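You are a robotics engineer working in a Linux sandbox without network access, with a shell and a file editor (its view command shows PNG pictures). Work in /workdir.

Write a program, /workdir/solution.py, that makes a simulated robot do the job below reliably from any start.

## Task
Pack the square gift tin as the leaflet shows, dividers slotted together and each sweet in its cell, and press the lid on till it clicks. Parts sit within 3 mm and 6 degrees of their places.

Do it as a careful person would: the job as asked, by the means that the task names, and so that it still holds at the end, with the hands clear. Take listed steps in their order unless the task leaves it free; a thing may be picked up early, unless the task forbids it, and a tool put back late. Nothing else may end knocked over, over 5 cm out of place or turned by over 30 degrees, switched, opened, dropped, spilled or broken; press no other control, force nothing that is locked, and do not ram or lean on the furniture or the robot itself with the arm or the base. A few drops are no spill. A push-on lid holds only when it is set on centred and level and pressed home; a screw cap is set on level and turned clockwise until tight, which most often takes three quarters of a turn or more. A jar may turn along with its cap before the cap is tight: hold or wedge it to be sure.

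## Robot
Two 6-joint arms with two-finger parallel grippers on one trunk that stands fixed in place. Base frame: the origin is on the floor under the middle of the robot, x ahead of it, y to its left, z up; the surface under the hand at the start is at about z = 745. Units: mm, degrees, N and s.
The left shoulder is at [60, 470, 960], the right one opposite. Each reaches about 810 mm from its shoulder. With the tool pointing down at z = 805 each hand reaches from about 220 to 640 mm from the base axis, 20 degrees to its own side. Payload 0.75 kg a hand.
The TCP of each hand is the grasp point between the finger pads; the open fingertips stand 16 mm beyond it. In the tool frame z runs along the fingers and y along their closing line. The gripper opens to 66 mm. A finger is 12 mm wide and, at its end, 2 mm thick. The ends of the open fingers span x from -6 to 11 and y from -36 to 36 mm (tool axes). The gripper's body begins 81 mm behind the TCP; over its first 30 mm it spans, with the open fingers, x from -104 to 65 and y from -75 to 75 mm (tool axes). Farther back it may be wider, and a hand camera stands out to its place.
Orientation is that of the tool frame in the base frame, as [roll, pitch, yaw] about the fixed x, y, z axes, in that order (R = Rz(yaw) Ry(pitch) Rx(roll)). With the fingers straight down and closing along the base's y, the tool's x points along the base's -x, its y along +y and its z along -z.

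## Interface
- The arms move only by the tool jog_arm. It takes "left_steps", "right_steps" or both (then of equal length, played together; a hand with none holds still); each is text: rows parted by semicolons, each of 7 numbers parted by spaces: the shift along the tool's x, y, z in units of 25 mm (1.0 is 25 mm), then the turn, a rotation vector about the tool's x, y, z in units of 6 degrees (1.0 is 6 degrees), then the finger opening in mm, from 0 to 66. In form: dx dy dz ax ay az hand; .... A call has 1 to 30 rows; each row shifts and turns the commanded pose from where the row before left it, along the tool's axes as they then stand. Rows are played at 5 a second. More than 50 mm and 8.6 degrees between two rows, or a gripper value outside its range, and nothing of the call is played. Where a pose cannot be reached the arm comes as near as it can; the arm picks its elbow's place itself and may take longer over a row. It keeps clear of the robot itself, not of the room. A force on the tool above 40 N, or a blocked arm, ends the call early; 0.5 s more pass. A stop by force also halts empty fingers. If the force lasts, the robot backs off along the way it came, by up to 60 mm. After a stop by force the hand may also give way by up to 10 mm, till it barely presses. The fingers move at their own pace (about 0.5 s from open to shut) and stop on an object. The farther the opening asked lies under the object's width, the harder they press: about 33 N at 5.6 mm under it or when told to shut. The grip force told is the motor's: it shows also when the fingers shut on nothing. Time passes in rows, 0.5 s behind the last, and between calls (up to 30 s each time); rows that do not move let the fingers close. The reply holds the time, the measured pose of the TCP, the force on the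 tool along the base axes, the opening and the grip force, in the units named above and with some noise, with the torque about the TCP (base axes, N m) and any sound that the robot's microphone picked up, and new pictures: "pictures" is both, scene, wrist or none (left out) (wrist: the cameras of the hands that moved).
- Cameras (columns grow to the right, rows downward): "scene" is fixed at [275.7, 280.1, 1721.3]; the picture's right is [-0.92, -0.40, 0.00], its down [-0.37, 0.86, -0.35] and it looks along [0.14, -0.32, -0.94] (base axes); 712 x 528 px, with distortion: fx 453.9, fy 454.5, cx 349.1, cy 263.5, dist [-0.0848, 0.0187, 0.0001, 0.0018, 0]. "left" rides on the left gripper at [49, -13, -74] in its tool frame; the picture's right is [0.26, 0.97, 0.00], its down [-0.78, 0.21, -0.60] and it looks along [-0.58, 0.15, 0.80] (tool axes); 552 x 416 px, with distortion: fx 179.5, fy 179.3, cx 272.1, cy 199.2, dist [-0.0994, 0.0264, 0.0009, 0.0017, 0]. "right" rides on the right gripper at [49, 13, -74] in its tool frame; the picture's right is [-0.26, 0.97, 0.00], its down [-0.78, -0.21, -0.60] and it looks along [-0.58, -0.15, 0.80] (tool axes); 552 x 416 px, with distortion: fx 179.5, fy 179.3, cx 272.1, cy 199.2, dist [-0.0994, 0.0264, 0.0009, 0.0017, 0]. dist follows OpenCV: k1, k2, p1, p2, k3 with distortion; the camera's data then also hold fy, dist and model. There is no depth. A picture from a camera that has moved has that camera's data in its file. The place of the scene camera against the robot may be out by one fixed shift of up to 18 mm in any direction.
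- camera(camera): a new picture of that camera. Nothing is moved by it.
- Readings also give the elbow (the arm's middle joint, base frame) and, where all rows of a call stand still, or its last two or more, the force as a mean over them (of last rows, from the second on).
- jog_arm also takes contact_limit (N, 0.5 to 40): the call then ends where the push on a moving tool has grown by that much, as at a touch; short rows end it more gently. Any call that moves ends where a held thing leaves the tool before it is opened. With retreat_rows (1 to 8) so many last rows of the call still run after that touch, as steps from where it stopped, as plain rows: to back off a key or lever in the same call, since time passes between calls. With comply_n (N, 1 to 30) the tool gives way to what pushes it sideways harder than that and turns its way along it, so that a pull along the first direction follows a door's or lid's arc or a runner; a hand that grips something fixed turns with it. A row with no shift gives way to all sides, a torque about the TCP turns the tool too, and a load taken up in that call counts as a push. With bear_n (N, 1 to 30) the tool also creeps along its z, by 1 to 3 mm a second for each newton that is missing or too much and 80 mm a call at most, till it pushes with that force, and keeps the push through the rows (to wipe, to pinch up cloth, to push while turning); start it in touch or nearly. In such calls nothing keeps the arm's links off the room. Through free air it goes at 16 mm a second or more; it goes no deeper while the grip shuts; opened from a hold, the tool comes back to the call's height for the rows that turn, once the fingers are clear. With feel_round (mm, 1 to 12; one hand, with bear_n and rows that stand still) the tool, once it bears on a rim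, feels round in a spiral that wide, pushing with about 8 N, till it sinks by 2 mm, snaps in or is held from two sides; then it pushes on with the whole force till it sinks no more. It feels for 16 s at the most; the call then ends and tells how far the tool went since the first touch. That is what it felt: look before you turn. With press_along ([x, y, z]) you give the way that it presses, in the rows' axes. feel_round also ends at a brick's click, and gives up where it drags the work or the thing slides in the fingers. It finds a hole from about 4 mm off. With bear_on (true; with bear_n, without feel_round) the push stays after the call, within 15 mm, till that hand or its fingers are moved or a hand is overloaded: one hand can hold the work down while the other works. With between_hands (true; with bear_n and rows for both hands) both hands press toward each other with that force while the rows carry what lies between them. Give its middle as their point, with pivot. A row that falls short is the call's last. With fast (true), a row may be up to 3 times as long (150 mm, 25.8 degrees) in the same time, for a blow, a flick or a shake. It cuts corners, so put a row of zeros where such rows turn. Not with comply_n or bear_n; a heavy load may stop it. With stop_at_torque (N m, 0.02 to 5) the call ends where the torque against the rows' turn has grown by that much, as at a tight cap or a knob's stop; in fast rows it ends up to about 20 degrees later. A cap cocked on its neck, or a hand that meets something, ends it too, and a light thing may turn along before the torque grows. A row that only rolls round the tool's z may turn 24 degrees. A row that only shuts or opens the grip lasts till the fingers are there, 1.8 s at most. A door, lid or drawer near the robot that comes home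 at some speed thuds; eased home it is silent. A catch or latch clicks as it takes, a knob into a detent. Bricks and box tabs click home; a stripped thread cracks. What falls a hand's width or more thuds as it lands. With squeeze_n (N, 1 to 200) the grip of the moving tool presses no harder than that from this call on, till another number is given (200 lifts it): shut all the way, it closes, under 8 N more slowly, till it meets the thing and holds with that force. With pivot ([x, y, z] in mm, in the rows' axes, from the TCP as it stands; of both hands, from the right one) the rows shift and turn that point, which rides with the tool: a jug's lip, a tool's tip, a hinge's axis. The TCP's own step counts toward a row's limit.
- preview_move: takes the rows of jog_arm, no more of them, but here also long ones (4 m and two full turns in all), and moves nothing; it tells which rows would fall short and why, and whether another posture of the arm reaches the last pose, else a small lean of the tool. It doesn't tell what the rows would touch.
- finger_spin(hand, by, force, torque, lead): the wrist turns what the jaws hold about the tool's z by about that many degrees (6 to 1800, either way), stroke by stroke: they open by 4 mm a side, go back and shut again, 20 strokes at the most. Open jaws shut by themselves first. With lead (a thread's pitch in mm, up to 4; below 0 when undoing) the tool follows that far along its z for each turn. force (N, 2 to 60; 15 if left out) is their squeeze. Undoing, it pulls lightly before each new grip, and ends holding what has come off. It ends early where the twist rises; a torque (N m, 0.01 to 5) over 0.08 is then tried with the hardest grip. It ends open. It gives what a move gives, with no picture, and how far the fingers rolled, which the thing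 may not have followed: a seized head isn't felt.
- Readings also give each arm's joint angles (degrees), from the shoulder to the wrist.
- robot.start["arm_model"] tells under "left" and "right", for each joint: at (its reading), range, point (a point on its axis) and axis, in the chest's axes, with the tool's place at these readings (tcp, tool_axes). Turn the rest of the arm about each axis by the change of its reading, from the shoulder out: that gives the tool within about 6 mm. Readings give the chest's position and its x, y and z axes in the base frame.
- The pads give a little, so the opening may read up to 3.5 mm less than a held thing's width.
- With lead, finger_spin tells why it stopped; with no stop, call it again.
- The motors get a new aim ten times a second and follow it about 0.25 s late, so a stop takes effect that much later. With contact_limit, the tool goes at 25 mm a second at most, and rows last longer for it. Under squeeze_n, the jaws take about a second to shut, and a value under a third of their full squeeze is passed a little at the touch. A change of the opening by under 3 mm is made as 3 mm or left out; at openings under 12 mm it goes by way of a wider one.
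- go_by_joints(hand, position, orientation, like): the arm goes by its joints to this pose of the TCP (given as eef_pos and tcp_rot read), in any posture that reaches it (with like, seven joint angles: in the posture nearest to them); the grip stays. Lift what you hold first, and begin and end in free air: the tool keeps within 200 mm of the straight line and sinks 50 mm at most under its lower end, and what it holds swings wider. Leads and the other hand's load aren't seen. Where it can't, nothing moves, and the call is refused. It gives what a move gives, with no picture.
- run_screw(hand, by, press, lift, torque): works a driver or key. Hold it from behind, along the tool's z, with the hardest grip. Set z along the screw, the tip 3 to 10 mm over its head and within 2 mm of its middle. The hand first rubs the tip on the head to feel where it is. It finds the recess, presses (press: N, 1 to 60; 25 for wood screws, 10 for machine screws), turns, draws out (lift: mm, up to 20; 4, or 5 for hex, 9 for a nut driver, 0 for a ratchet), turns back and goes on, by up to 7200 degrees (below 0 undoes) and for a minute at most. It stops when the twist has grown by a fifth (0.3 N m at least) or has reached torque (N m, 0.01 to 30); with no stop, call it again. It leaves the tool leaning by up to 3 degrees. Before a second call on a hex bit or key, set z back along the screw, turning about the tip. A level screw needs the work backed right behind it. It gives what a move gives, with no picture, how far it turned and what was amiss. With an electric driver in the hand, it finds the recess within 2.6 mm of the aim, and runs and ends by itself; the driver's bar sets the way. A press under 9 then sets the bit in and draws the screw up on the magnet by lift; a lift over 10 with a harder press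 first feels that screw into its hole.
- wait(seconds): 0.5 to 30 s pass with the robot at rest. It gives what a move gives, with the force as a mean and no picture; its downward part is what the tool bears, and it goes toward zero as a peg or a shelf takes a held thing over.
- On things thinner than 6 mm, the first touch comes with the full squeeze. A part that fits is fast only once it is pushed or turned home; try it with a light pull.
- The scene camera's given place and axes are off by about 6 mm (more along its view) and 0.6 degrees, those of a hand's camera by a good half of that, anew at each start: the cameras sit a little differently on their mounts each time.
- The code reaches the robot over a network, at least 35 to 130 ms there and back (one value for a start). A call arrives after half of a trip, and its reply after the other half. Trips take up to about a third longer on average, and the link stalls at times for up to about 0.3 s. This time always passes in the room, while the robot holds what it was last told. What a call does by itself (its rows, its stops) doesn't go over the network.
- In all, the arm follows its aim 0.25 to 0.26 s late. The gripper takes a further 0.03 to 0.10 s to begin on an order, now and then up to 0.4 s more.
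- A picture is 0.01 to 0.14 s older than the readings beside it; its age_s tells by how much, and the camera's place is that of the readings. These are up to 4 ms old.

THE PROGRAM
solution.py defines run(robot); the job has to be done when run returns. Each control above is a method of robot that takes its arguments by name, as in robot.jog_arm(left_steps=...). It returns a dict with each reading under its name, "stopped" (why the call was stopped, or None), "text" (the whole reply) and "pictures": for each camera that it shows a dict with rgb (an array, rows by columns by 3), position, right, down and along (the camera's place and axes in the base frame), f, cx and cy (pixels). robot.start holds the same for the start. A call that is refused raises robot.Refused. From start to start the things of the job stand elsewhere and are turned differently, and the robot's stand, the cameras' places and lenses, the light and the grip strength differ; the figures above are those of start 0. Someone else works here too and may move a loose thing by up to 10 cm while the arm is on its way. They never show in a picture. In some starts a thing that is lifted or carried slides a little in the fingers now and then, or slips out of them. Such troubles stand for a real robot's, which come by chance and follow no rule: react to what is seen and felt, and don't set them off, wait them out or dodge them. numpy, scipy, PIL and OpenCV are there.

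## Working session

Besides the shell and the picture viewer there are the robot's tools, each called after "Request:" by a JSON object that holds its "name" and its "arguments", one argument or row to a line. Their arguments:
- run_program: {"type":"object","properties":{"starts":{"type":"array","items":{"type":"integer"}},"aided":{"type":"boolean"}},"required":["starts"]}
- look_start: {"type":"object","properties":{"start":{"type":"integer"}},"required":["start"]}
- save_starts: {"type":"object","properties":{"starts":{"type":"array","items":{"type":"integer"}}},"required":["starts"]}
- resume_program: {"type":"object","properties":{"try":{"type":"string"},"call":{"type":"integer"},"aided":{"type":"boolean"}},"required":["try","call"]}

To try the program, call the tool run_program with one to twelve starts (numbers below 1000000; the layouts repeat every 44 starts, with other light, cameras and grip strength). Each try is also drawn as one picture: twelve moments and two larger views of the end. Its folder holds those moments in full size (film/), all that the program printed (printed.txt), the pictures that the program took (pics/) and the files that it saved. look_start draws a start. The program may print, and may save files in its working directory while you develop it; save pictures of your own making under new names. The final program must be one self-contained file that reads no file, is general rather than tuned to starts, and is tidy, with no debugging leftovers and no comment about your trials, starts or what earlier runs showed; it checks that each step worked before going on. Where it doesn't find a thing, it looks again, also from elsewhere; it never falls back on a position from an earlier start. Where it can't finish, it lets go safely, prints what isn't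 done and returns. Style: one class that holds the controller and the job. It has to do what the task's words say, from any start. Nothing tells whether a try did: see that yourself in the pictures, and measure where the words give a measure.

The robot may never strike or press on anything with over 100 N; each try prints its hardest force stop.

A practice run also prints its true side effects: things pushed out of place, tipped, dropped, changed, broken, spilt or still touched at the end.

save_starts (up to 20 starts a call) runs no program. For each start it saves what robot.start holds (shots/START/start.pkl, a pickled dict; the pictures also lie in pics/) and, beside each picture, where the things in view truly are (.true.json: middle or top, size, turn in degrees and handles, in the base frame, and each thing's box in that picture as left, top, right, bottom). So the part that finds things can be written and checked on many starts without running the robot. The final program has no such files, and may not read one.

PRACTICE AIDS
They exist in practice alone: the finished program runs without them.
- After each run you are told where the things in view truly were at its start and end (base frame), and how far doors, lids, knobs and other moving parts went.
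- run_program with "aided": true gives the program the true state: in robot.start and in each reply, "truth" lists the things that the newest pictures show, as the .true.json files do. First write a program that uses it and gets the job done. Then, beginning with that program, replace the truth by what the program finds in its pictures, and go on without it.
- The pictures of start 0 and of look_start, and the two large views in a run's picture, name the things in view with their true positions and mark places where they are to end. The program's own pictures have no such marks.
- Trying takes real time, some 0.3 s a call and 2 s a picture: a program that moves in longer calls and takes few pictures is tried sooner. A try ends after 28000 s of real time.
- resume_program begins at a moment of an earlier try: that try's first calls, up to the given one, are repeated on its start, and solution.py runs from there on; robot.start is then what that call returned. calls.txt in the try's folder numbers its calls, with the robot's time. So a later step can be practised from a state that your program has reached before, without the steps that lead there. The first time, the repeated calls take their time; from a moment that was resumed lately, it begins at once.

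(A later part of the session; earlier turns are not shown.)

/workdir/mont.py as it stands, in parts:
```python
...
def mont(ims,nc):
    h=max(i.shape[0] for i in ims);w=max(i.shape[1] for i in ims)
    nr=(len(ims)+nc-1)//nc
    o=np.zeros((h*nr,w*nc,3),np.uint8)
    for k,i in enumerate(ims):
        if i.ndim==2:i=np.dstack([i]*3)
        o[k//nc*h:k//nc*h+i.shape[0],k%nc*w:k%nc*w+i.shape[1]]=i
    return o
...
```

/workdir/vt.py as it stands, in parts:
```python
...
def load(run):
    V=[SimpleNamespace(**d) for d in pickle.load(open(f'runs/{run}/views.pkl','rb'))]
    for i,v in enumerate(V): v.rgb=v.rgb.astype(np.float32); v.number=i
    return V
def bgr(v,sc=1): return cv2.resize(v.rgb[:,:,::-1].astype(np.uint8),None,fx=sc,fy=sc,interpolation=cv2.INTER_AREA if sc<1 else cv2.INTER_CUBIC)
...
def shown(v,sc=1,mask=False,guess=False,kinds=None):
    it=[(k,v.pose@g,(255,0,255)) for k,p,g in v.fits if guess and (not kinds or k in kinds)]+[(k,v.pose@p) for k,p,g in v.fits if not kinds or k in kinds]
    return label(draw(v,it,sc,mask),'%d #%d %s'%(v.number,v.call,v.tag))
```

```bash
cd /workdir; grep -n "PICK\|TROUBLE\|drew\|SNAP" runs/040_start0/log.txt | cut -c1-200 | head -40; grep -v "^      #.* fingers\|learn" runs/040_start0/log.txt | awk '/PICK left card/{n++} n>=2' | head -75 | cut -c1-210
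```

```text
95:  PICK right tin [515.  -3.] [515.  -3.] cost 2.2 lean 0 roll 0 0 yaw -35 turn 0 notch 0.00
110:  drew tin [515.13  -3.37] 145.5 -> [345.13 -13.37] -180.0 edge 249.45345843841847
156:SNAP 108 ('card', array([  0., -30.,   4.])) t 317
177:  PICK left card [292. 254.] [  0. -30.] cost 16.0 lean 0 roll 0 0 yaw -70 turn 0 notch 0.85
235:SNAP 158 ('card', array([ 0., 30.,  4.])) t 394
236:  PICK left card [329. 267.] [ 0. 30.] cost 17.0 lean 4 roll 0 0 yaw -71 turn 0 notch 0.65
254:TROUBLE the tin is not where it was
261:SNAP 181 ('card', array([ 0., 30.,  4.])) t 445
393:TROUBLE the left arm's move ended early (left hand out of reach, approached as far as the arm can)
397:SNAP 259 ('card', array([ 0., 30.,  4.])) t 554
457:TROUBLE the left arm's move ended early (left hand out of reach, approached as far as the arm can)
461:SNAP 302 ('card', array([ 0., 30.,  4.])) t 623
510:TROUBLE the left arm's move ended early (left hand out of reach, approached as far as the arm can)
514:SNAP 334 ('card', array([ 0., 30.,  4.])) t 674
587:TROUBLE the tin is not where it was
612:TROUBLE the tin is not to be seen
635:TROUBLE the left arm's move ended early (stopped in row 5 (left hand): the force on the tool passed its limit at 47 N (the readings are from after the stop); the commanded pose is now the measured
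642:TROUBLE the left arm's move ended early (stopped in row 5 (left hand): the force on the tool passed its limit at 47 N (the readings are from after the stop); the commanded pose is now the measured
665:TROUBLE the left arm's move ended early (stopped in row 6 (left hand): the force on the tool passed its limit at 41 N (the readings are from after the stop); the commanded pose is now the measured
678:TROUBLE the left arm's move ended early (stopped in row 6 (left hand): the force on the tool passed its limit at 45 N (the readings are from after the stop); the commanded pose is now the measured
697:TROUBLE the left arm's move ended early (stopped in row 6 (left hand): the force on the tool passed its limit at 41 N (the readings are from after the stop); the commanded pose is now the measured
  PICK left card [329. 267.] [ 0. 30.] cost 17.0 lean 4 roll 0 0 yaw -71 turn 0 notch 0.65
      #159 move r [ 360. -430. 1000.] miss [-1.4 -0.3 -0.7] trim [ 0.02  0.02  0.28 -0.05 -0.17 -0.05] F [0.3, 0.3, 0.0] gap 0.0
      #161 move l [296.3  13.6 845. ] miss [ 1.2 -1.5 -1.9] trim [-0.15 -0.3   0.39 -0.   -0.12 -0.2 ] F [2.7, -5.2, -0.7] gap 48.2
      #162 move l [313.4 311.8 845. ] miss [ 1.8 -0.   0.1] trim [-0.17 -0.31  0.41 -0.01 -0.1  -0.18] F [2.2, 0.0, -0.5] gap 48.2
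      #163 move l [313.4 311.8 835.1] miss [-1.   1.1 -0.3] trim [-0.19 -0.3   0.39  0.01 -0.11 -0.23] F [-2.7, 1.9, -1.2] gap 48.2
    fit card [51] at [329.6 266.1 752. ] 109.5 d [-0.6 -0.1 -0.  -0.  -0.  -0. ] n 77 0.97
      #166 move l [313.7 311.3 787. ] miss [-1.2 -0.4 -0. ] trim [-0.16 -0.29  0.37 -0.   -0.1  -0.17] F [0.8, -0.7, -0.6] gap 18.2
      #167 move l [313.7 311.3 766. ] miss [-1.3  0.  -0.8] trim [-0.15 -0.29  0.33  0.01 -0.05 -0.16] F [-0.2, -0.2, -1.6] gap 18.2
      #168 move l [313.7 311.3 766. ] miss [-1.2 -0.1 -0.3] trim [-0.13 -0.27  0.27  0.06 -0.02 -0.12] F [0.0, 0.7, -1.3] gap 18.2
      #169 move l [313.7 311.3 766. ] miss [-0.4  0.5 -0.2] trim [-0.16 -0.27  0.24  0.1  -0.   -0.15] F [-0.4, 0.1, -1.2] gap 18.2
      #171 move r [ 388.8 -227.4  903. ] miss [-3.   0.4  0.1] trim [-0.01  0.05  0.24 -0.04 -0.19 -0.08] F [2.4, 0.3, -0.2] gap 0.0
      #172 move l [313.5 311.4 828.9] miss [-2.1  1.5 -1.4] trim [-0.16 -0.26  0.19  0.1   0.01 -0.16] F [-0.8, 0.0, -2.3] gap 1.2
      #173 move l [301.5 -44.9 828.6] miss [8.4 4.4 2. ] trim [-0.26 -0.26  0.22  0.06 -0.04 -0.08] F [2.1, -1.4, 0.8] gap 1.3
    fit tin [52, 53] at [345.3  -5.4 744.9] 176.4 d [-2.5 -9.8 -0.1 -0.   0.  -3.5] n 8 0.03
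TROUBLE the tin is not where it was
      #178 move l [309.8 -40.5 845. ] miss [-0.4 -0.6 -1.1] trim [-0.25 -0.28  0.23  0.06 -0.04 -0.08] F [0.5, 0.5, -0.5] gap 1.2
      #179 move l [ 360.  430. 1000.] miss [ 1.9 -1.3 -1.3] trim [-0.22 -0.33  0.26  0.05 -0.01 -0.05] F [1.3, 0.0, 0.1] gap 1.2
      #180 move r [342.2 -16.  985.3] miss [ 0.6  0.1 -0.3] trim [-0.01  0.    0.33 -0.02 -0.24 -0.07] F [1.8, 4.0, 1.4] gap 4.0
    fit tin [54] at [327.   -1.1 745.8] 179.2 d [ 15.8 -14.1   1.4  -1.6  -0.3  -0.8] n 34 0.13
    fit tin [54] at [ 289.6 -116.3  745.8] 169.0 d [-0.5 -0.9  0.8 -0.4 -0.2  1. ] n 135 1.00
SNAP 181 ('card', array([ 0., 30.,  4.])) t 445
      #183 move r [ 326.7 -329.2  903. ] miss [-2.2  0.9  1.1] trim [-0.04  0.05  0.3  -0.04 -0.26 -0.12] F [0.4, -0.1, -0.5] gap 0.0
      #185 move l [ 243.5 -138.2  829. ] miss [-0.9 -1.   2.3] trim [-0.21 -0.31  0.27  0.04 -0.02 -0.03] F [2.2, -10.0, 1.1] gap 1.2
    fit tin [55, 56] at [ 288.4 -117.1  743.8] 169.1 d [ 1.2  0.7 -1.2 -0.1 -0.4  0.1] n 222 0.93
    fit tin [55] at [ 288.7 -117.   743.7] 169.2 d [-0.3 -0.2 -0.1 -0.   0.2  0.1] n 116 1.00
    fit tin [56] at [ 287.7 -117.5  743.9] 169.0 d [ 0.6  0.5  0.1  0.1  0.  -0. ] n 122 1.00
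    fit card [55, 56] at [ 287.8 -151.4  818.1] -11.7 d [-3.1 -0.3 -4.2  0.   7.1  0.1] n 34 0.50
   follow card in tin [-5.49 33.62 74.3 ] [-10.79   0.9  179.21] tip [-47.09   0.36  12.49]
      #188 move l [ 242.5 -138.5  806.6] miss [-2.3 -0.7 -0.3] trim [-0.18 -0.33  0.3   0.05 -0.04 -0.04] F [0.5, -5.0, -0.7] gap 1.2
      #189 move l [ 242.5 -138.5  806.6] miss [-1.5  0.1  1.7] trim [-0.16 -0.24  0.22  0.1  -0.05  0.02] F [0.5, -3.5, -0.6] gap 1.2
      #190 move l [ 232.7 -136.6  806.3] miss [ 2.2 -1.2  2.7] trim [-0.16 -0.24  0.22  0.1  -0.05  0.02] F [1.2, -3.8, -0.3] gap 1.2
    fit tin [57] at [ 288.7 -116.9  744.1] 169.0 d [-0.3 -0.3 -0.9  0.1  0.1 -0.1] n 108 1.00
      #192 move l [ 229.6 -135.5  806.2] miss [ 3.8 -0.1  1.8] trim [-0.16 -0.24  0.22  0.1  -0.05  0.02] F [0.9, -2.4, 0.1] gap 1.2
    fit tin [58] at [ 287.  -116.3  744.2] 168.6 d [ 1.8 -0.2 -0.8  0.1  0.1 -0.4] n 106 1.00
    fit tin [59, 60] at [ 286.5 -116.4  743.8] 168.6 d [ 0.5  0.2 -1.2 -0.1 -0.3 -0. ] n 230 0.96
    fit tin [59] at [ 286.8 -116.3  743.8] 168.6 d [-0.3 -0.1  0.   0.   0.1  0. ] n 107 1.00
    fit tin [60] at [ 285.9 -116.7  743.9] 168.6 d [ 0.6  0.4  0.1  0.  -0.1  0.1] n 138 0.99
    fit card [59, 60] at [ 280.8 -146.   794.6] -10.8 d [-0.5  0.  -6.8  0.   4.7 -0.1] n 71 0.71
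   follow card in tin [-0.1  30.03 50.79] [  -3.92   -2.48 -179.36] tip [-48.01   0.27  15.37]
      #196 move l [ 228.7 -135.1  801.1] miss [ 4.   1.6 -2.7] trim [-0.16 -0.24  0.22  0.1  -0.05  0.02] F [3.6, -11.5, -1.8] gap 1.2
    fit tin [61, 62] at [ 285.3 -116.2  743.6] 168.3 d [ 1.2  0.1 -1.4 -0.  -0.1 -0.3] n 255 0.95
    fit tin [61] at [ 285.5 -116.3  743.5] 168.3 d [-0.2 -0.  -0.1  0.   0.1  0. ] n 101 0.98
    fit tin [62] at [ 284.5 -116.6  744. ] 168.3 d [ 0.7  0.5  0.5  0.  -0.1 -0. ] n 166 0.98
    fit card [61, 62] at [ 280.4 -143.9  785.3] -10.8 d [ 0.3  0.1  0.1  0.  -0.   0.1] n 69 0.79
   follow card in tin [-0.75 28.01 41.73] [  -3.46   -2.63 -179.14] tip [-48.22   0.25  15.3 ]
  OFFSET card [ 0. 30.  4.] [ 0.75  1.99 37.73 -3.44 -2.65  0.78]
      #199 move l [ 232.9 -135.8  796.9] miss [-0.1 -1.2  6.9] trim [-0.16 -0.19  0.29  0.11 -0.13 -0.02] F [-3.3, 9.5, 0.4] gap 1.2
      #200 move l [ 232.9 -135.8  796.9] miss [-0.7 -0.2  0.3] trim [-0.16 -0.22  0.38  0.2  -0.19 -0.14] F [-0.1, 1.1, 0.5] gap 1.2
    fit tin [63, 64] at [ 285.2 -116.2  743.7] 168.2 d [ 0.1  0.  -1.3 -0.  -0.2 -0.1] n 251 0.95
    fit tin [63] at [ 285.4 -116.2  743.7] 168.3 d [-0.2 -0.   0.   0.   0.1  0. ] n 100 0.99
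    fit tin [64] at [ 284.2 -116.4  743.9] 168.3 d [ 1.   0.3  0.2  0.  -0.1  0. ] n 164 0.97
    fit card [63, 64] at [ 279.2 -147.1  783. ] -11.9 d [ 0.5  0.1 -0.3  0.   0.   0. ] n 69 0.81
   follow card in tin [-0.37 31.39 39.37] [ -3.53  -1.63 179.89] tip [-47.98   0.22  15.54]
  OFFSET card [ 0. 30.  4.] [ 0.37 -1.39 35.37 -3.53 -1.63 -0.16]
      #203 move l [ 232.6 -135.7  780.3] miss [ 0.3 -0.2  1.2] trim [-0.16 -0.22  0.38  0.2  -0.19 -0.14] F [1.4, -3.9, -0.5] gap 1.2
    fit tin [65, 66] at [ 285.  -116.1  743.6] 168.3 d [ 0.2 -0.1 -1.4 -0.1 -0.2  0.1] n 220 0.92
    fit tin [65] at [ 285.2 -116.1  743.6] 168.3 d [-0.2 -0.   0.   0.   0.1  0. ] n 85 0.94
    fit tin [66] at [ 284.3 -116.1  743.7] 168.3 d [ 0.7  0.2  0.1 -0.  -0.1 -0. ] n 144 0.98
    fit card [65, 66] at [ 280.  -146.7  767.3] -11.5 d [ 0.2  0.  -0.1  0.   0.   0. ] n 62 0.60
   follow card in tin [-1.26 30.94 23.75] [  -3.63   -1.83 -179.8 ] tip [-47.85   0.22  15.61]
  OFFSET card [ 0. 30.  4.] [ 1.26 -0.94 19.75 -3.63 -1.83  0.14]
      #206 move l [ 233.4 -135.8  759.3] miss [-0.7  0.  11.6] trim [-0.16 -0.22  0.38  0.2  -0.19 -0.14] F [-1.6, 9.8, 0.3] gap 1.2
    fit tin [67, 68] at [ 284.9 -115.7  743.9] 168.1 d [ 0.1 -0.4 -1.1  0.2 -0.1 -0.2] n 197 0.89
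    fit tin [67] at [ 285.1 -115.8  743.9] 168.1 d [-0.2  0.1 -0.1 -0.   0.1  0. ] n 63 0.81
    fit tin [68] at [ 284.3 -115.8  744.2] 168.2 d [ 0.5  0.2  0.3  0.  -0.2  0.1] n 138 0.96
    fit card [67, 68] at [ 278.5 -146.3  756.6] -11.8 d [-0.1  0.2 -0.   0.   0.5 -0.1] n 72 0.63
   follow card in tin [ 0.03 31.27 12.56] [  -3.27   -1.28 -179.85] tip [-46.62  -0.02  15.27]
  OFFSET card [ 0. 30.  4.] [-0.03 -1.27  8.56 -3.27 -1.28  0.11]
      #209 move l [ 233.2 -135.3  797.4] miss [-0.8 -0.4  6.7] trim [-0.16 -0.2   0.5   0.22 -0.31 -0.17] F [0.9, -8.5, -0.9] gap 1.2
      #210 move l [ 233.2 -135.3  797.4] miss [-1.   1.7  1.3] trim [-0.13 -0.19  0.55  0.21 -0.55 -0.22] F [-0.1, -0.5, -2.0] gap 1.2
      #211 move l [ 233.2 -135.3  797.4] miss [-0.7  0.4  2.8] trim [-0.11 -0.16  0.68  0.23 -0.77 -0.24] F [-1.4, 5.2, -2.7] gap 1.2
      #212 move l [ 233.2 -135.3  797.4] miss [-0.5 -2.2  7.8] trim [-0.09 -0.12  0.98  0.26 -1.05 -0.27] F [-1.9, 8.1, -1.3] gap 1.2
      #213 move l [ 233.2 -135.3  797.4] miss [ 0.4 -2.2  6.6] trim [-0.09 -0.07  1.25  0.3  -1.22 -0.31] F [-2.3, 9.2, 0.0] gap 1.2
      #214 move l [ 233.2 -135.3  797.4] miss [ 0.1  1.4 -2.8] trim [-0.09 -0.04  1.03  0.26 -1.09 -0.25] F [0.8, -1.9, -1.5] gap 1.2
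      #215 move l [ 233.2 -135.3  797.4] miss [-0.1  0.4  1.5] trim [-0.1   0.01  1.03  0.3  -1.16 -0.33] F [0.0, 3.4, -2.5] gap 1.2
```

View /workdir/runs/040_start0/film.png

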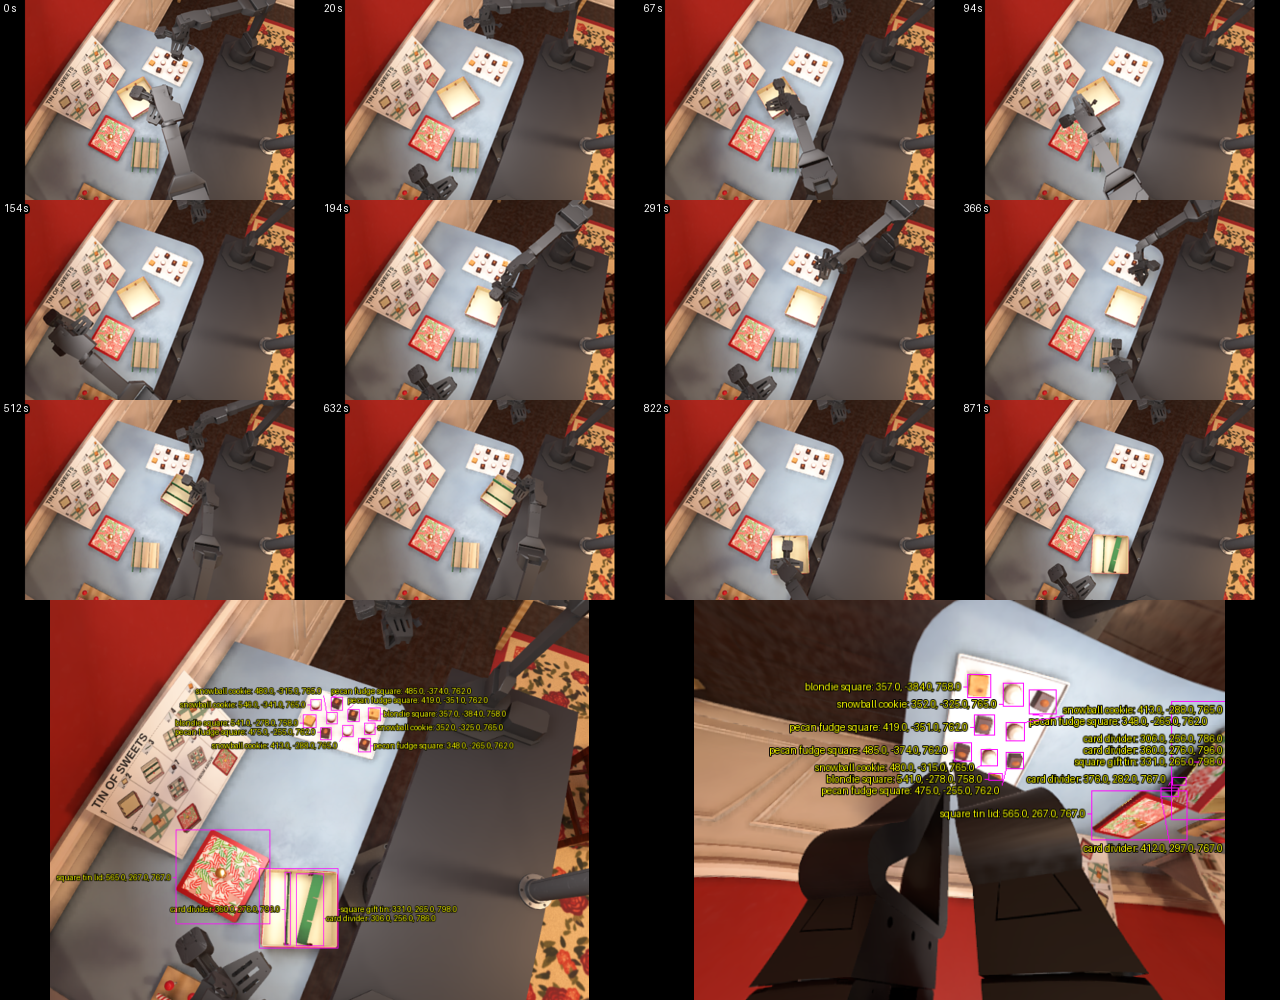

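```bash
cd /workdir && for r in 128 120; do echo == $r; grep -v "^      #.* fingers\|learn" runs/040_start$r/log.txt | grep -m1 -B6 -A26 "TROUBLE the tin" | grep -v "fit tin \[[0-9]*\] .* 1.00\|fit tin \[[0-9]*\] .* 0.9" | sed 's/trim \[[^]]*\]//' | cut -c1-170; done; grep -n "PICK\|TROUBLE\|drew\|OFFSET blondie" runs/040_start120/log.txt | sed -n 1,40p | cut -c1-150
```

```text
== 128
      #137 move l [457.4 238.1 766.2] miss [-1.   0.7  0.2]  F [0.4, -0.5, -0.3] gap 18.1
      #138 move l [457.4 238.1 766.2] miss [-0.1  0.1 -0.6]  F [0.4, -0.5, -1.4] gap 18.1
      #140 move r [ 362.4 -128.3  859.1] miss [ 0.9 -0.1 -0.5]  F [0.1, -0.4, -0.7] gap 0.0
      #141 move l [457.3 238.1 828.4] miss [ 0.6 -0.4  0.1]  F [2.5, -1.0, -0.5] gap 1.1
      #142 move l [381.   17.1 828.4] miss [2.2 1.8 1.4]  F [-0.7, 1.9, 0.7] gap 1.1
    fit tin [40, 41] at [427.8 -11.6 744.3] -9.7 d [ 5.9  1.6 -0.7  0.1 -0.  -9.3] n 31 0.11
TROUBLE the tin is not where it was
      #147 move l [383.2  18.3 845. ] miss [ 0.7 -0.8  0.5]  F [0.2, -0.6, -0.2] gap 1.1
      #148 move l [ 360.  430. 1000.] miss [ 1.6 -1.5  0.2]  F [1.4, 0.5, 0.2] gap 1.1
      #149 move r [400.5 -40.2 982.8] miss [ 0.8  0.5 -1.2]  F [4.7, 4.7, 1.7] gap 4.1
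    fit tin [42] at [428.  -13.5 746.8] -13.4 d [  6.1  -0.3   1.8   0.5  -0.2 -13. ] n 98 0.45
SNAP 150 ('card', array([ 0., 30.,  4.])) t 390
  PICK right tin [416. -62.] [416. -62.] cost 1.0 lean 0 roll 0 0 yaw -14 turn 0 notch 0.00
      #152 move r [ 394.8 -150.7  845. ] miss [-1.1  0.1  0.3]  F [-0.8, 0.4, -0.4] gap 48.1
      #153 move r [ 394.8 -150.7  835. ] miss [-0.6 -0.2 -0.1]  F [-0.1, 0.1, -0.3] gap 48.1
      #156 move r [ 395.4 -151.5  806. ] miss [ 0.   0.2 -0.9]  F [0.2, 0.6, -0.1] gap 18.1
      #158 move r [ 395.5 -151.4  782.8] miss [-0.9 -1.  -0.5]  F [-0.3, 0.1, -1.2] gap 18.1
      #159 move r [ 395.5 -151.4  782.8] miss [1.2 0.8 1.2]  F [2.7, 1.8, -0.4] gap 18.1
      #160 move r [ 395.5 -151.4  782.8] miss [-0.8  0.3  0.2]  F [1.8, 1.0, -0.7] gap 18.1
      #162 move r [ 411.2 -103.1  783.3] miss [ 1.7 -2.  -0.4]  F [-1.4, -1.6, -0.7] gap 2.4
      #164 move r [ 412.5 -104.5  815. ] miss [-0.1 -0.4 -2.1]  F [2.9, 2.2, -0.8] gap 14.3
  drew tin [416.13 -62.02] -13.5 -> [416.13 -12.02] -2.7 edge 344.64074208255397
      #166 move r [ 411.9 -104.7  845. ] miss [ 0.2  0.  -1.3]  F [2.7, 2.8, -0.5] gap 0.0
      #168 move r [ 358.9 -127.6  859.1] miss [-0.5  0.2 -1.6]  F [0.5, -0.3, -2.0] gap 0.0
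      #169 move l [376.5  19.9 828.4] miss [1.9 0.6 4. ]  F [1.2, -0.2, 0.3] gap 1.1
    fit tin [45, 46] at [418.3 -13.3 744.4] -3.4 d [ 2.2 -1.2 -0.6  0.1  0.1 -0.7] n 295 0.90
    fit tin [46] at [418.1 -13.8 744.5] -3.4 d [-0.2 -0.5  0.1 -0.1 -0.1  0.1] n 142 0.84
    fit card [45, 46] at [424.9  18.5 810.8] -2.2 d [-1.6  0.  -8.4  0.   7.   0.3] n 104 0.83
   follow card in tin [ 4.61 32.17 66.35] [-0.18  6.69  1.23] tip [-48.82   0.25  15.99]
== 120
    fit tin [52] at [320.  -66.7 745.1] -179.9 d [-0.1  0.3 -0.3  0.1  0.2  0.3] n 91 0.57
    fit card [51, 52] at [320.6 -35.2 767.5] -0.5 d [ 0.  -0.1  1.3  0.   0.   0.1] n 97 0.69
   follow card in tin [ -0.61 -31.28  21.88] [  0.17   0.05 179.64] tip [ 0.75  0.08 15.39]
  OFFSET card [  0. -30.   4.] [ 0.61  1.28 17.88  0.17  0.05 -0.36]
      #166 move l [321.4 -36.4 761. ] miss [0.5 0.5 3.1]  F [2.2, -4.1, 3.1] gap 1.1
    fit tin [53, 54] at [319.8 -66.3 745.5] -180.0 d [ 0.1 -0.   0.5 -0.4  0.   0.2] n 152 0.59
TROUBLE the tin is not where it was
      #171 move l [322.  -36.2 830.4] miss [-0.2 -0.6 -0. ]  F [0.8, -3.3, -1.3] gap 1.1
      #172 move l [321.7 -36.8 845. ] miss [ 0.6 -0.8 -0.8]  F [3.7, -6.0, -0.3] gap 1.1
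      #173 move l [ 360.  430. 1000.] miss [1.6 1.1 1.3]  F [2.2, -1.0, -0.7] gap 1.1
      #174 move r [328.4 -53.1 984.8] miss [ 0.5 -0.7 -1.4]  F [-1.0, -3.1, -2.0] gap 4.0
SNAP 175 ('card', array([  0., -30.,   4.])) t 420
      #177 move r [ 271.6 -182.8  859.4] miss [ 0.7 -0.4 -0.5]  F [2.1, 1.2, -0.5] gap 0.0
      #178 move l [328.8 -37.  830.4] miss [-1.1 -2.   3.4]  F [1.8, -2.3, 0.3] gap 1.1
    fit tin [56, 57] at [320.3 -65.7 744.8] 179.9 d [ 0.3 -1.4 -0.2 -0.2 -0.2 -0.3] n 247 0.81
    fit tin [57] at [320.2 -66.3 744.9] -179.8 d [0.1 0.7 0.1 0.  0.2 0.2] n 123 0.72
    fit card [56, 57] at [326.9 -39.3 818.5] 0.3 d [ 0.6 -0.3  0.   0.   0.1  0.1] n 106 0.76
   follow card in tin [ -6.33 -26.62  73.55] [  -0.24    0.   -179.68] tip [ 0.75  0.37 15.36]
      #181 move l [326.3 -35.6 816.2] miss [-0.9  1.  -2.5]  F [-0.9, 1.5, -0.6] gap 1.1
      #182 move l [316.6 -35.6 814.1] miss [ 0.7  0.7 -2.7]  F [2.0, -5.5, -1.0] gap 1.1
    fit tin [59, 60] at [317.5 -65.9 745.3] -179.9 d [ 0.4  0.7  0.3 -0.2 -0.2 -0.2] n 218 0.80
    fit tin [60] at [317.5 -66.3 745.2] -179.7 d [ 0.   0.4 -0.1  0.1  0.2  0.2] n 111 0.73
    fit card [59, 60] at [317.7 -35.1 796.2] -0.1 d [-0.1  0.1  0.1  0.  -0.1  0. ] n 105 0.77
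   follow card in tin [ -0.06 -31.01  50.77] [ -0.02  -5.13 179.86] tip [ 0.92  0.26 15.21]
      #186 move l [313.4 -35.8 803.2] miss [1.  0.6 1.4]  F [-1.4, 4.7, -0.6] gap 1.1
    fit tin [61, 62] at [314.4 -65.2 745.2] -179.3 d [ 3.1 -0.7  0.2 -0.3 -0.3  0.6] n 225 0.78
    fit tin [62] at [314.4 -65.9 745.1] -179.0 d [ 0.   0.7 -0.1  0.   0.2  0.3] n 110 0.71
    fit card [61, 62] at [313.9 -35.5 788.8] 0.1 d [ 0.3 -0.  -0.5  0.  -0.2 -0.2] n 119 0.87
110:  PICK right tin [546. -45.] [546. -45.] cost 2.2 lean 4 roll 0 0 yaw -5 turn 0 notch 0.00
129:  drew tin [545.53 -44.88] 174.9 -> [325.53 -64.88] 180.0 edge 241.84560754548846
196:  PICK left card [280. 141.] [  0. -30.] cost 2.3 lean 4 roll 0 0 yaw -94 turn 0 notch 0.80
248:TROUBLE the tin is not where it was
305:  PICK right card [320. 138.] [ 0. 30.] cost 10.2 lean 24 roll 0 0 yaw 85 turn 180 notch 0.52
369:  PICK left card [400. 134.] [-30.   0.] cost 3.6 lean 12 roll 0 0 yaw -94 turn -180 notch 0.12
430:  PICK left card [360. 135.] [30.  0.] cost 1.9 lean 4 roll 0 0 yaw -94 turn -180 notch 0.10
520:  PICK right blondie [ 542. -298.] [0. 0.] cost 1.6 lean 0 roll 0 0 yaw -14 turn 0 notch 0.00
548:  OFFSET blondie [0. 0. 4.] [-0.22 -0.    0.05 -0.04  0.01  0.23]
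550:  PICK right blondie [ 343. -373.] [0. 0.] cost 0.7 lean 0 roll 0 0 yaw 2 turn -90 notch 0.00
578:  OFFSET blondie [ 0.  0. 22.] [ 0.05  5.37  0.04  0.08  0.01 -0.97]
579:  PICK right blondie [307. -57.] [0. 0.] cost 0.9 lean 0 roll 0 0 yaw 89 turn -90 notch 0.00
589:TROUBLE the blondie is not where it was
629:  PICK right blondie [306. -51.] [0. 0.] cost 0.9 lean 0 roll 0 0 yaw 89 turn 0 notch 0.00
639:TROUBLE the blondie is not where it was
679:  PICK right blondie [307. -51.] [0. 0.] cost 0.9 lean 0 roll 0 0 yaw 89 turn 0 notch 0.00
689:TROUBLE the blondie is not where it was
729:  PICK right blondie [307. -51.] [0. 0.] cost 0.9 lean 0 roll 0 0 yaw 89 turn 0 notch 0.00
739:TROUBLE the blondie is not where it was
779:  PICK right blondie [307. -51.] [0. 0.] cost 0.9 lean 0 roll 0 0 yaw 89 turn 0 notch 0.00
808:  OFFSET blondie [ 0.  0. 22.] [-0.    0.32  0.03  0.07  0.02 -0.97]
839:  OFFSET blondie [0. 0. 4.] [-0.29  0.15  0.23 -0.01 -0.   -0.16]
841:  OFFSET blondie [ 0.  0. 22.] [ 0.26  0.61  1.14  0.02  0.02 -1.34]
867:  PICK right fudge [ 479. -265.] [-60. -60.] cost 5.0 lean 0 roll 0 6 yaw 92 turn 180 notch 0.00
904:  PICK right fudge [ 469. -385.] [ 60. -60.] cost 4.3 lean 0 roll 0 6 yaw -12 turn 0 notch 0.00
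940:  PICK right fudge [ 407. -351.] [-60.  60.] cost 4.1 lean 0 roll 0 -6 yaw -5 turn 0 notch 0.00
977:  PICK right fudge [ 351. -253.] [60. 60.] cost 4.0 lean 0 roll 0 6 yaw -12 turn 0 notch 0.00
1041:  OFFSET blondie [0. 0. 4.] [-0.47  0.29  0.25 -0.01  0.01  0.01]
1055:  OFFSET blondie [ 0.  0. 22.] [-0.27  0.65  1.23 -0.    0.08 -1.21]
1099:  PICK right snowball [ 535. -363.] [  0. -60.] cost 1.3 lean 4 roll 0 0 yaw 15 turn -105 notch 0.00
1128:  PICK right snowball [ 474. -325.] [-60.   0.] cost 1.0 lean 0 roll 0 0 yaw 15 turn 165 notch 0.00
1138:TROUBLE the snowball is not where it was
1178:  PICK right snowball [ 413. -288.] [-60.   0.] cost 1.0 lean 0 roll 0 0 yaw 30 turn 150 notch 0.00
1208:  PICK right snowball [ 414. -347.] [60.  0.] cost 0.8 lean 0 roll 0 0 yaw 15 turn 165 notch 0.00
1242:  PICK right snowball [ 346. -314.] [ 0. 60.] cost 0.6 lean 0 roll 0 0 yaw 30 turn -120 notch 0.00
1301:  OFFSET blondie [0. 0. 4.] [-0.51  0.32  0.22 -0.01  0.01  0.04]
1323:  OFFSET blondie [ 0.  0. 22.] [-0.18  0.69  1.23  0.01  0.03 -1.07]
1335:  PICK left lid [542. 294.] [0. 0.] cost 2.3 lean 8 roll 0 0 yaw -87 turn -180 notch 0.00
```

```bash
cd /workdir && for r in 0 9 122 128; do echo -n "$r: "; awk '/PICK left card/{f=1} f&&/follow card/{print; f=0}' runs/040_start$r/log.txt | sed 's/.*\] \[\(.*\)\] tip.*/[\1]/' | tr '\n' ' '; echo; done; sed -n '550,590p;779,808p' runs/040_start120/log.txt | grep -v "fingers" | sed 's/trim \[[^]]*\]//' | cut -c1-150; cat zv.py
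```

```text
0: [   0.11    0.33 -179.97] [-10.79   0.9  179.21] 
9: [   0.07   -0.28 -179.86] [ -0.19   0.28 179.87] [ -0.01   0.43 -90.  ] [ -0.46  -0.77 -90.06] 
122: [   0.01   -0.31 -180.  ] [  0.2    0.   179.74] [ -0.58  -0.05 -90.35] [  0.25   0.03 -90.33] 
128: [-0.18  6.69  1.23] [-0.1  -0.02  0.17] [  0.14   0.83 -89.76] [  0.32   0.46 -89.53] 
  PICK right blondie [ 343. -373.] [0. 0.] cost 0.7 lean 0 roll 0 0 yaw 2 turn -90 notch 0.00
      #358 move r [306.9 -50.9 845. ] miss [-0.4 -1.1  0.7]  F [0.4, -1.6, -1.0] gap 48.4
      #359 move r [ 342.7 -372.6  845. ] miss [1.3 0.8 2.2]  F [1.7, 0.4, 0.8] gap 48.4
      #360 move r [ 342.7 -372.6  802.8] miss [ 0.2 -2.   0.4]  F [0.7, 0.7, -1.3] gap 48.4
    fit blondie [124] at [ 340.9 -373.8  748.4] 2.0 d [-1.9 -1.2 -0.5  0.  -0.  -0.1] n 77 1.00
      #363 move r [ 340.9 -373.8  773.4] miss [ 0.4 -0.3  0.3]  F [0.7, -0.1, -1.3] gap 42.5
    fit blondie [125] at [ 341.2 -373.8  747.8] 2.0 d [ 0.4  0.  -0.6  0.  -0.  -0. ] n 77 1.00
      #365 move r [ 341.2 -373.8  757.3] miss [-0.3 -0.7  1.2]  F [-1.0, -0.7, -0.6] gap 42.5
      #367 move r [ 341.  -374.3  825.7] miss [-1.2  0.2 -0.1]  F [-1.8, -0.5, -1.8] gap 31.5
      #368 move r [306.6 -51.8 825.4] miss [-1.3 -0.  -0.5]  F [-0.2, -0.6, 0.6] gap 31.5
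    fit tin [126] at [306.5 -51.6 744.7] -179.6 d [ 0.1  0.1 -0.3 -0.2 -0.   0.1] n 130 0.96
    fit blondie [126] at [305.5 -51.6 814.9] 90.5 d [-0.1 -0.3  0.6 -0.1 -0.2  0.2] n 32 1.00
   follow blondie in tin [ 1.04 -0.24 70.19] [  0.07  -0.25 -89.95] tip [-0.11  0.26 10.02]
      #370 move r [306.2 -51.9 796.7] miss [ 0.4 -1.1 -0.5]  F [-1.9, -3.3, -0.6] gap 31.5
    fit tin [127] at [306.5 -51.5 744.7] -179.6 d [-0.1 -0.1 -0.3 -0.1 -0.  -0. ] n 109 1.00
    fit blondie [127] at [306.9 -52.9 786.1] 90.2 d [-0.   0.  -0.1  0.1 -0.  -0.1] n 26 1.00
   follow blondie in tin [-0.32  1.36 41.39] [  0.06   0.2  -90.18] tip [-0.07  0.25 10.16]
      #372 move r [306.3 -51.6 783.8] miss [0.5 0.5 0.2]  F [0.7, 0.8, -1.1] gap 31.5
      #373 move r [306.3 -51.6 779.8] miss [ 0.4 -0.9 -0.5]  F [1.1, 2.0, -0.9] gap 31.5
      #374 move r [306.3 -51.6 779.8] miss [1.3 1.3 0.1]  F [2.0, 4.4, -0.3] gap 31.5
      #375 move r [306.3 -51.6 779.8] miss [ 0.  -0.2 -0.6]  F [-1.1, -1.7, -0.3] gap 31.5
      #377 move r [306.2 -51.9 815. ] miss [-0.4 -0.9 -0.6]  F [-0.6, -0.4, -0.3] gap 35.4
    fit tin [128] at [306.5 -51.2 744.6] -179.6 d [ 0.  -0.3 -0.4 -0.2 -0.  -0. ] n 133 0.99
    fit blondie [128] at [306.5 -56.7 766.6] 89.4 d [-5.1  0.1 -0.  -0.  -0.  -1. ] n 14 0.47
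  OFFSET blondie [ 0.  0. 22.] [ 0.05  5.37  0.04  0.08  0.01 -0.97]
  PICK right blondie [307. -57.] [0. 0.] cost 0.9 lean 0 roll 0 0 yaw 89 turn -90 notch 0.00
      #380 move r [306.  -52.8 845. ] miss [0.4 0.1 0.5]  F [1.0, 1.3, -0.7] gap 48.4
      #381 move r [306.5 -56.7 845. ] miss [-1.7  0.4  0.8]  F [-0.4, -1.4, -1.2] gap 48.4
      #382 move r [306.5 -56.7 820.6] miss [-0.6 -0.6  0.6]  F [-1.0, -3.3, -1.0] gap 48.4
    fit blondie [129] at [306.7 -57.4 766.6] 87.7 d [-0.7 -0.2 -0.  -0.  -0.  -1.7] n 10 0.40
      #384 move r [291.9 -57.2 836.3] miss [-0.1 -0.  -0.5]  F [-0.4, 0.6, -0.9] gap 48.4
    fit blondie [130] at [307.7 -56.7 766.6] 89.3 d [-0.  -1.1  0.   0.  -0.  -0.1] n 0 0.00
      #386 move r [319.9 -57.4 836.2] miss [ 1.  -0.4 -0.3]  F [1.7, 2.6, -0.7] gap 48.4
    fit blondie [131] at [306.2 -56.7 766.6] 91.0 d [-0.   0.3 -0.  -0.  -0.   1.6] n 7 0.35
TROUBLE the blondie is not where it was
SNAP 388 ('blondie', array([ 0.,  0., 22.])) t 765
  PICK right blondie [307. -51.] [0. 0.] cost 0.9 lean 0 roll 0 0 yaw 89 turn 0 notch 0.00
      #488 move l [ 360.  430. 1000.] miss [2.5 0.2 1.1]  F [1.3, -0.3, 0.0] gap 47.5
      #489 move r [306.6 -51.3 845. ] miss [-0.8  0.6 -0.5]  F [0.7, 1.3, 0.3] gap 48.4
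      #490 move r [306.6 -51.3 822.1] miss [-1.1  0.7  0.6]  F [0.8, 2.3, -0.6] gap 48.4
    fit blondie [173] at [306.7 -51.6 768.1] 178.6 d [-0.1  0.3  0.  -0.   0.  -0.5] n 13 0.46
      #493 move r [306.7 -51.6 793.1] miss [ 0.  -1.1 -0.2]  F [1.7, 0.9, -1.2] gap 38.5
    fit blondie [174] at [306.4 -51.6 768.2] -179.9 d [ 0.3 -0.1  0.1 -0.   0.   1.4] n 27 0.90
      #495 move r [306.4 -51.6 777.7] miss [ 0.9 -1.1  0.8]  F [-1.4, -1.6, -1.0] gap 38.5
      #496 move r [306.4 -51.6 777.7] miss [ 0.4 -0.9  0.8]  F [-1.2, -1.0, -1.0] gap 38.5
      #497 move r [306.4 -51.6 777.7] miss [ 0.5 -1.2  0.6]  F [0.1, 1.4, -0.9] gap 38.5
      #498 move r [306.4 -51.6 777.7] miss [0.3 0.  0.4]  F [-1.2, -1.2, -0.5] gap 38.5
      #500 move r [307.  -50.3 825. ] miss [-0.1  0.6 -1.3]  F [0.2, 1.3, -1.6] gap 31.5
      #501 move r [306.6 -50.  825.1] miss [ 0.3 -0.1 -0. ]  F [-0.7, -0.5, -0.7] gap 31.5
    fit tin [175] at [306.6 -51.3 744.5] -179.7 d [ 0.1  0.  -0.5 -0.2 -0.  -0. ] n 130 0.97
    fit blondie [175] at [307.2 -50.5 814. ] 91.0 d [ 0.9 -0.2 -1.  -0.1 -0.1  0.7] n 33 1.00
   follow blondie in tin [-0.6  -0.96 69.48] [ -0.22   0.03 -89.39] tip [ 0.47  0.21 11.07]
      #503 move r [306.4 -51.  797.6] miss [-0.7  1.5 -0.3]  F [2.1, 4.5, -0.8] gap 31.5
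    fit tin [176] at [306.6 -51.4 744.6] -179.7 d [-0.   0.2 -0.4 -0.1 -0.  -0. ] n 108 0.98
    fit blondie [176] at [305.8 -49.8 785.9] 90.2 d [ 0.1  0.  -0.3  0.1 -0.  -0.2] n 28 1.00
   follow blondie in tin [ 0.8  -1.73 41.33] [  0.25  -0.49 -90.11] tip [ 0.38  0.18 11.39]
      #505 move r [306.4 -51.1 785. ] miss [-0.2  0.1 -0.5]  F [0.1, -0.1, -1.0] gap 31.5
      #506 move r [306.4 -51.1 781. ] miss [-0.1 -0.4 -0.5]  F [-0.5, -0.7, -1.1] gap 31.5
      #508 move r [306.6 -51.4 815. ] miss [-1.  -0.4 -0.9]  F [0.7, -0.4, -1.5] gap 35.4
    fit tin [177] at [306.4 -51.6 744.5] -179.7 d [ 0.2  0.2 -0.5 -0.2 -0.   0. ] n 133 1.00
    fit blondie [177] at [306.4 -52.  766.6] 179.3 d [ 0.2  0.6 -0.  -0.   0.  -1. ] n 14 0.50
  OFFSET blondie [ 0.  0. 22.] [-0.    0.32  0.03  0.07  0.02 -0.97]
from vt import *
# zv.py run ncols scale radius idx...   zoom round the last fitted thing
V=load(sys.argv[1]); sc=float(sys.argv[3]); raw=sc<0; sc=abs(sc); r=int(sys.argv[4]); out=[]
for i in sys.argv[5:]:
    v=V[int(i)]; k,p,g=v.fits[-1]; P=carry(v.pose@p,(0,0,SIZE[k][2]/2))
    im=bgr(v,sc) if raw else draw(v,[(k,v.pose@p)],sc)
    out.append(label(around(v,im,P,sc,r),'%s #%d %s'%(i,v.call,v.tag.split('/')[-2])))
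cv2.imwrite('v/a.png',mont(out,int(sys.argv[2])))
```

```bash
cd /workdir && python zv.py 040_start120 4 -3 60 127 128 129 130 131 173 174 177 && cp v/a.png v/b.png && python -c "
from vt import *
V=load('040_start120')
cv2.imwrite('v/a.png',mont([shown(V[i],1.5) for i in (53,54)]+[bgr(V[i],1.5) for i in (53,54)],2))"
```

```text
(no output)
```

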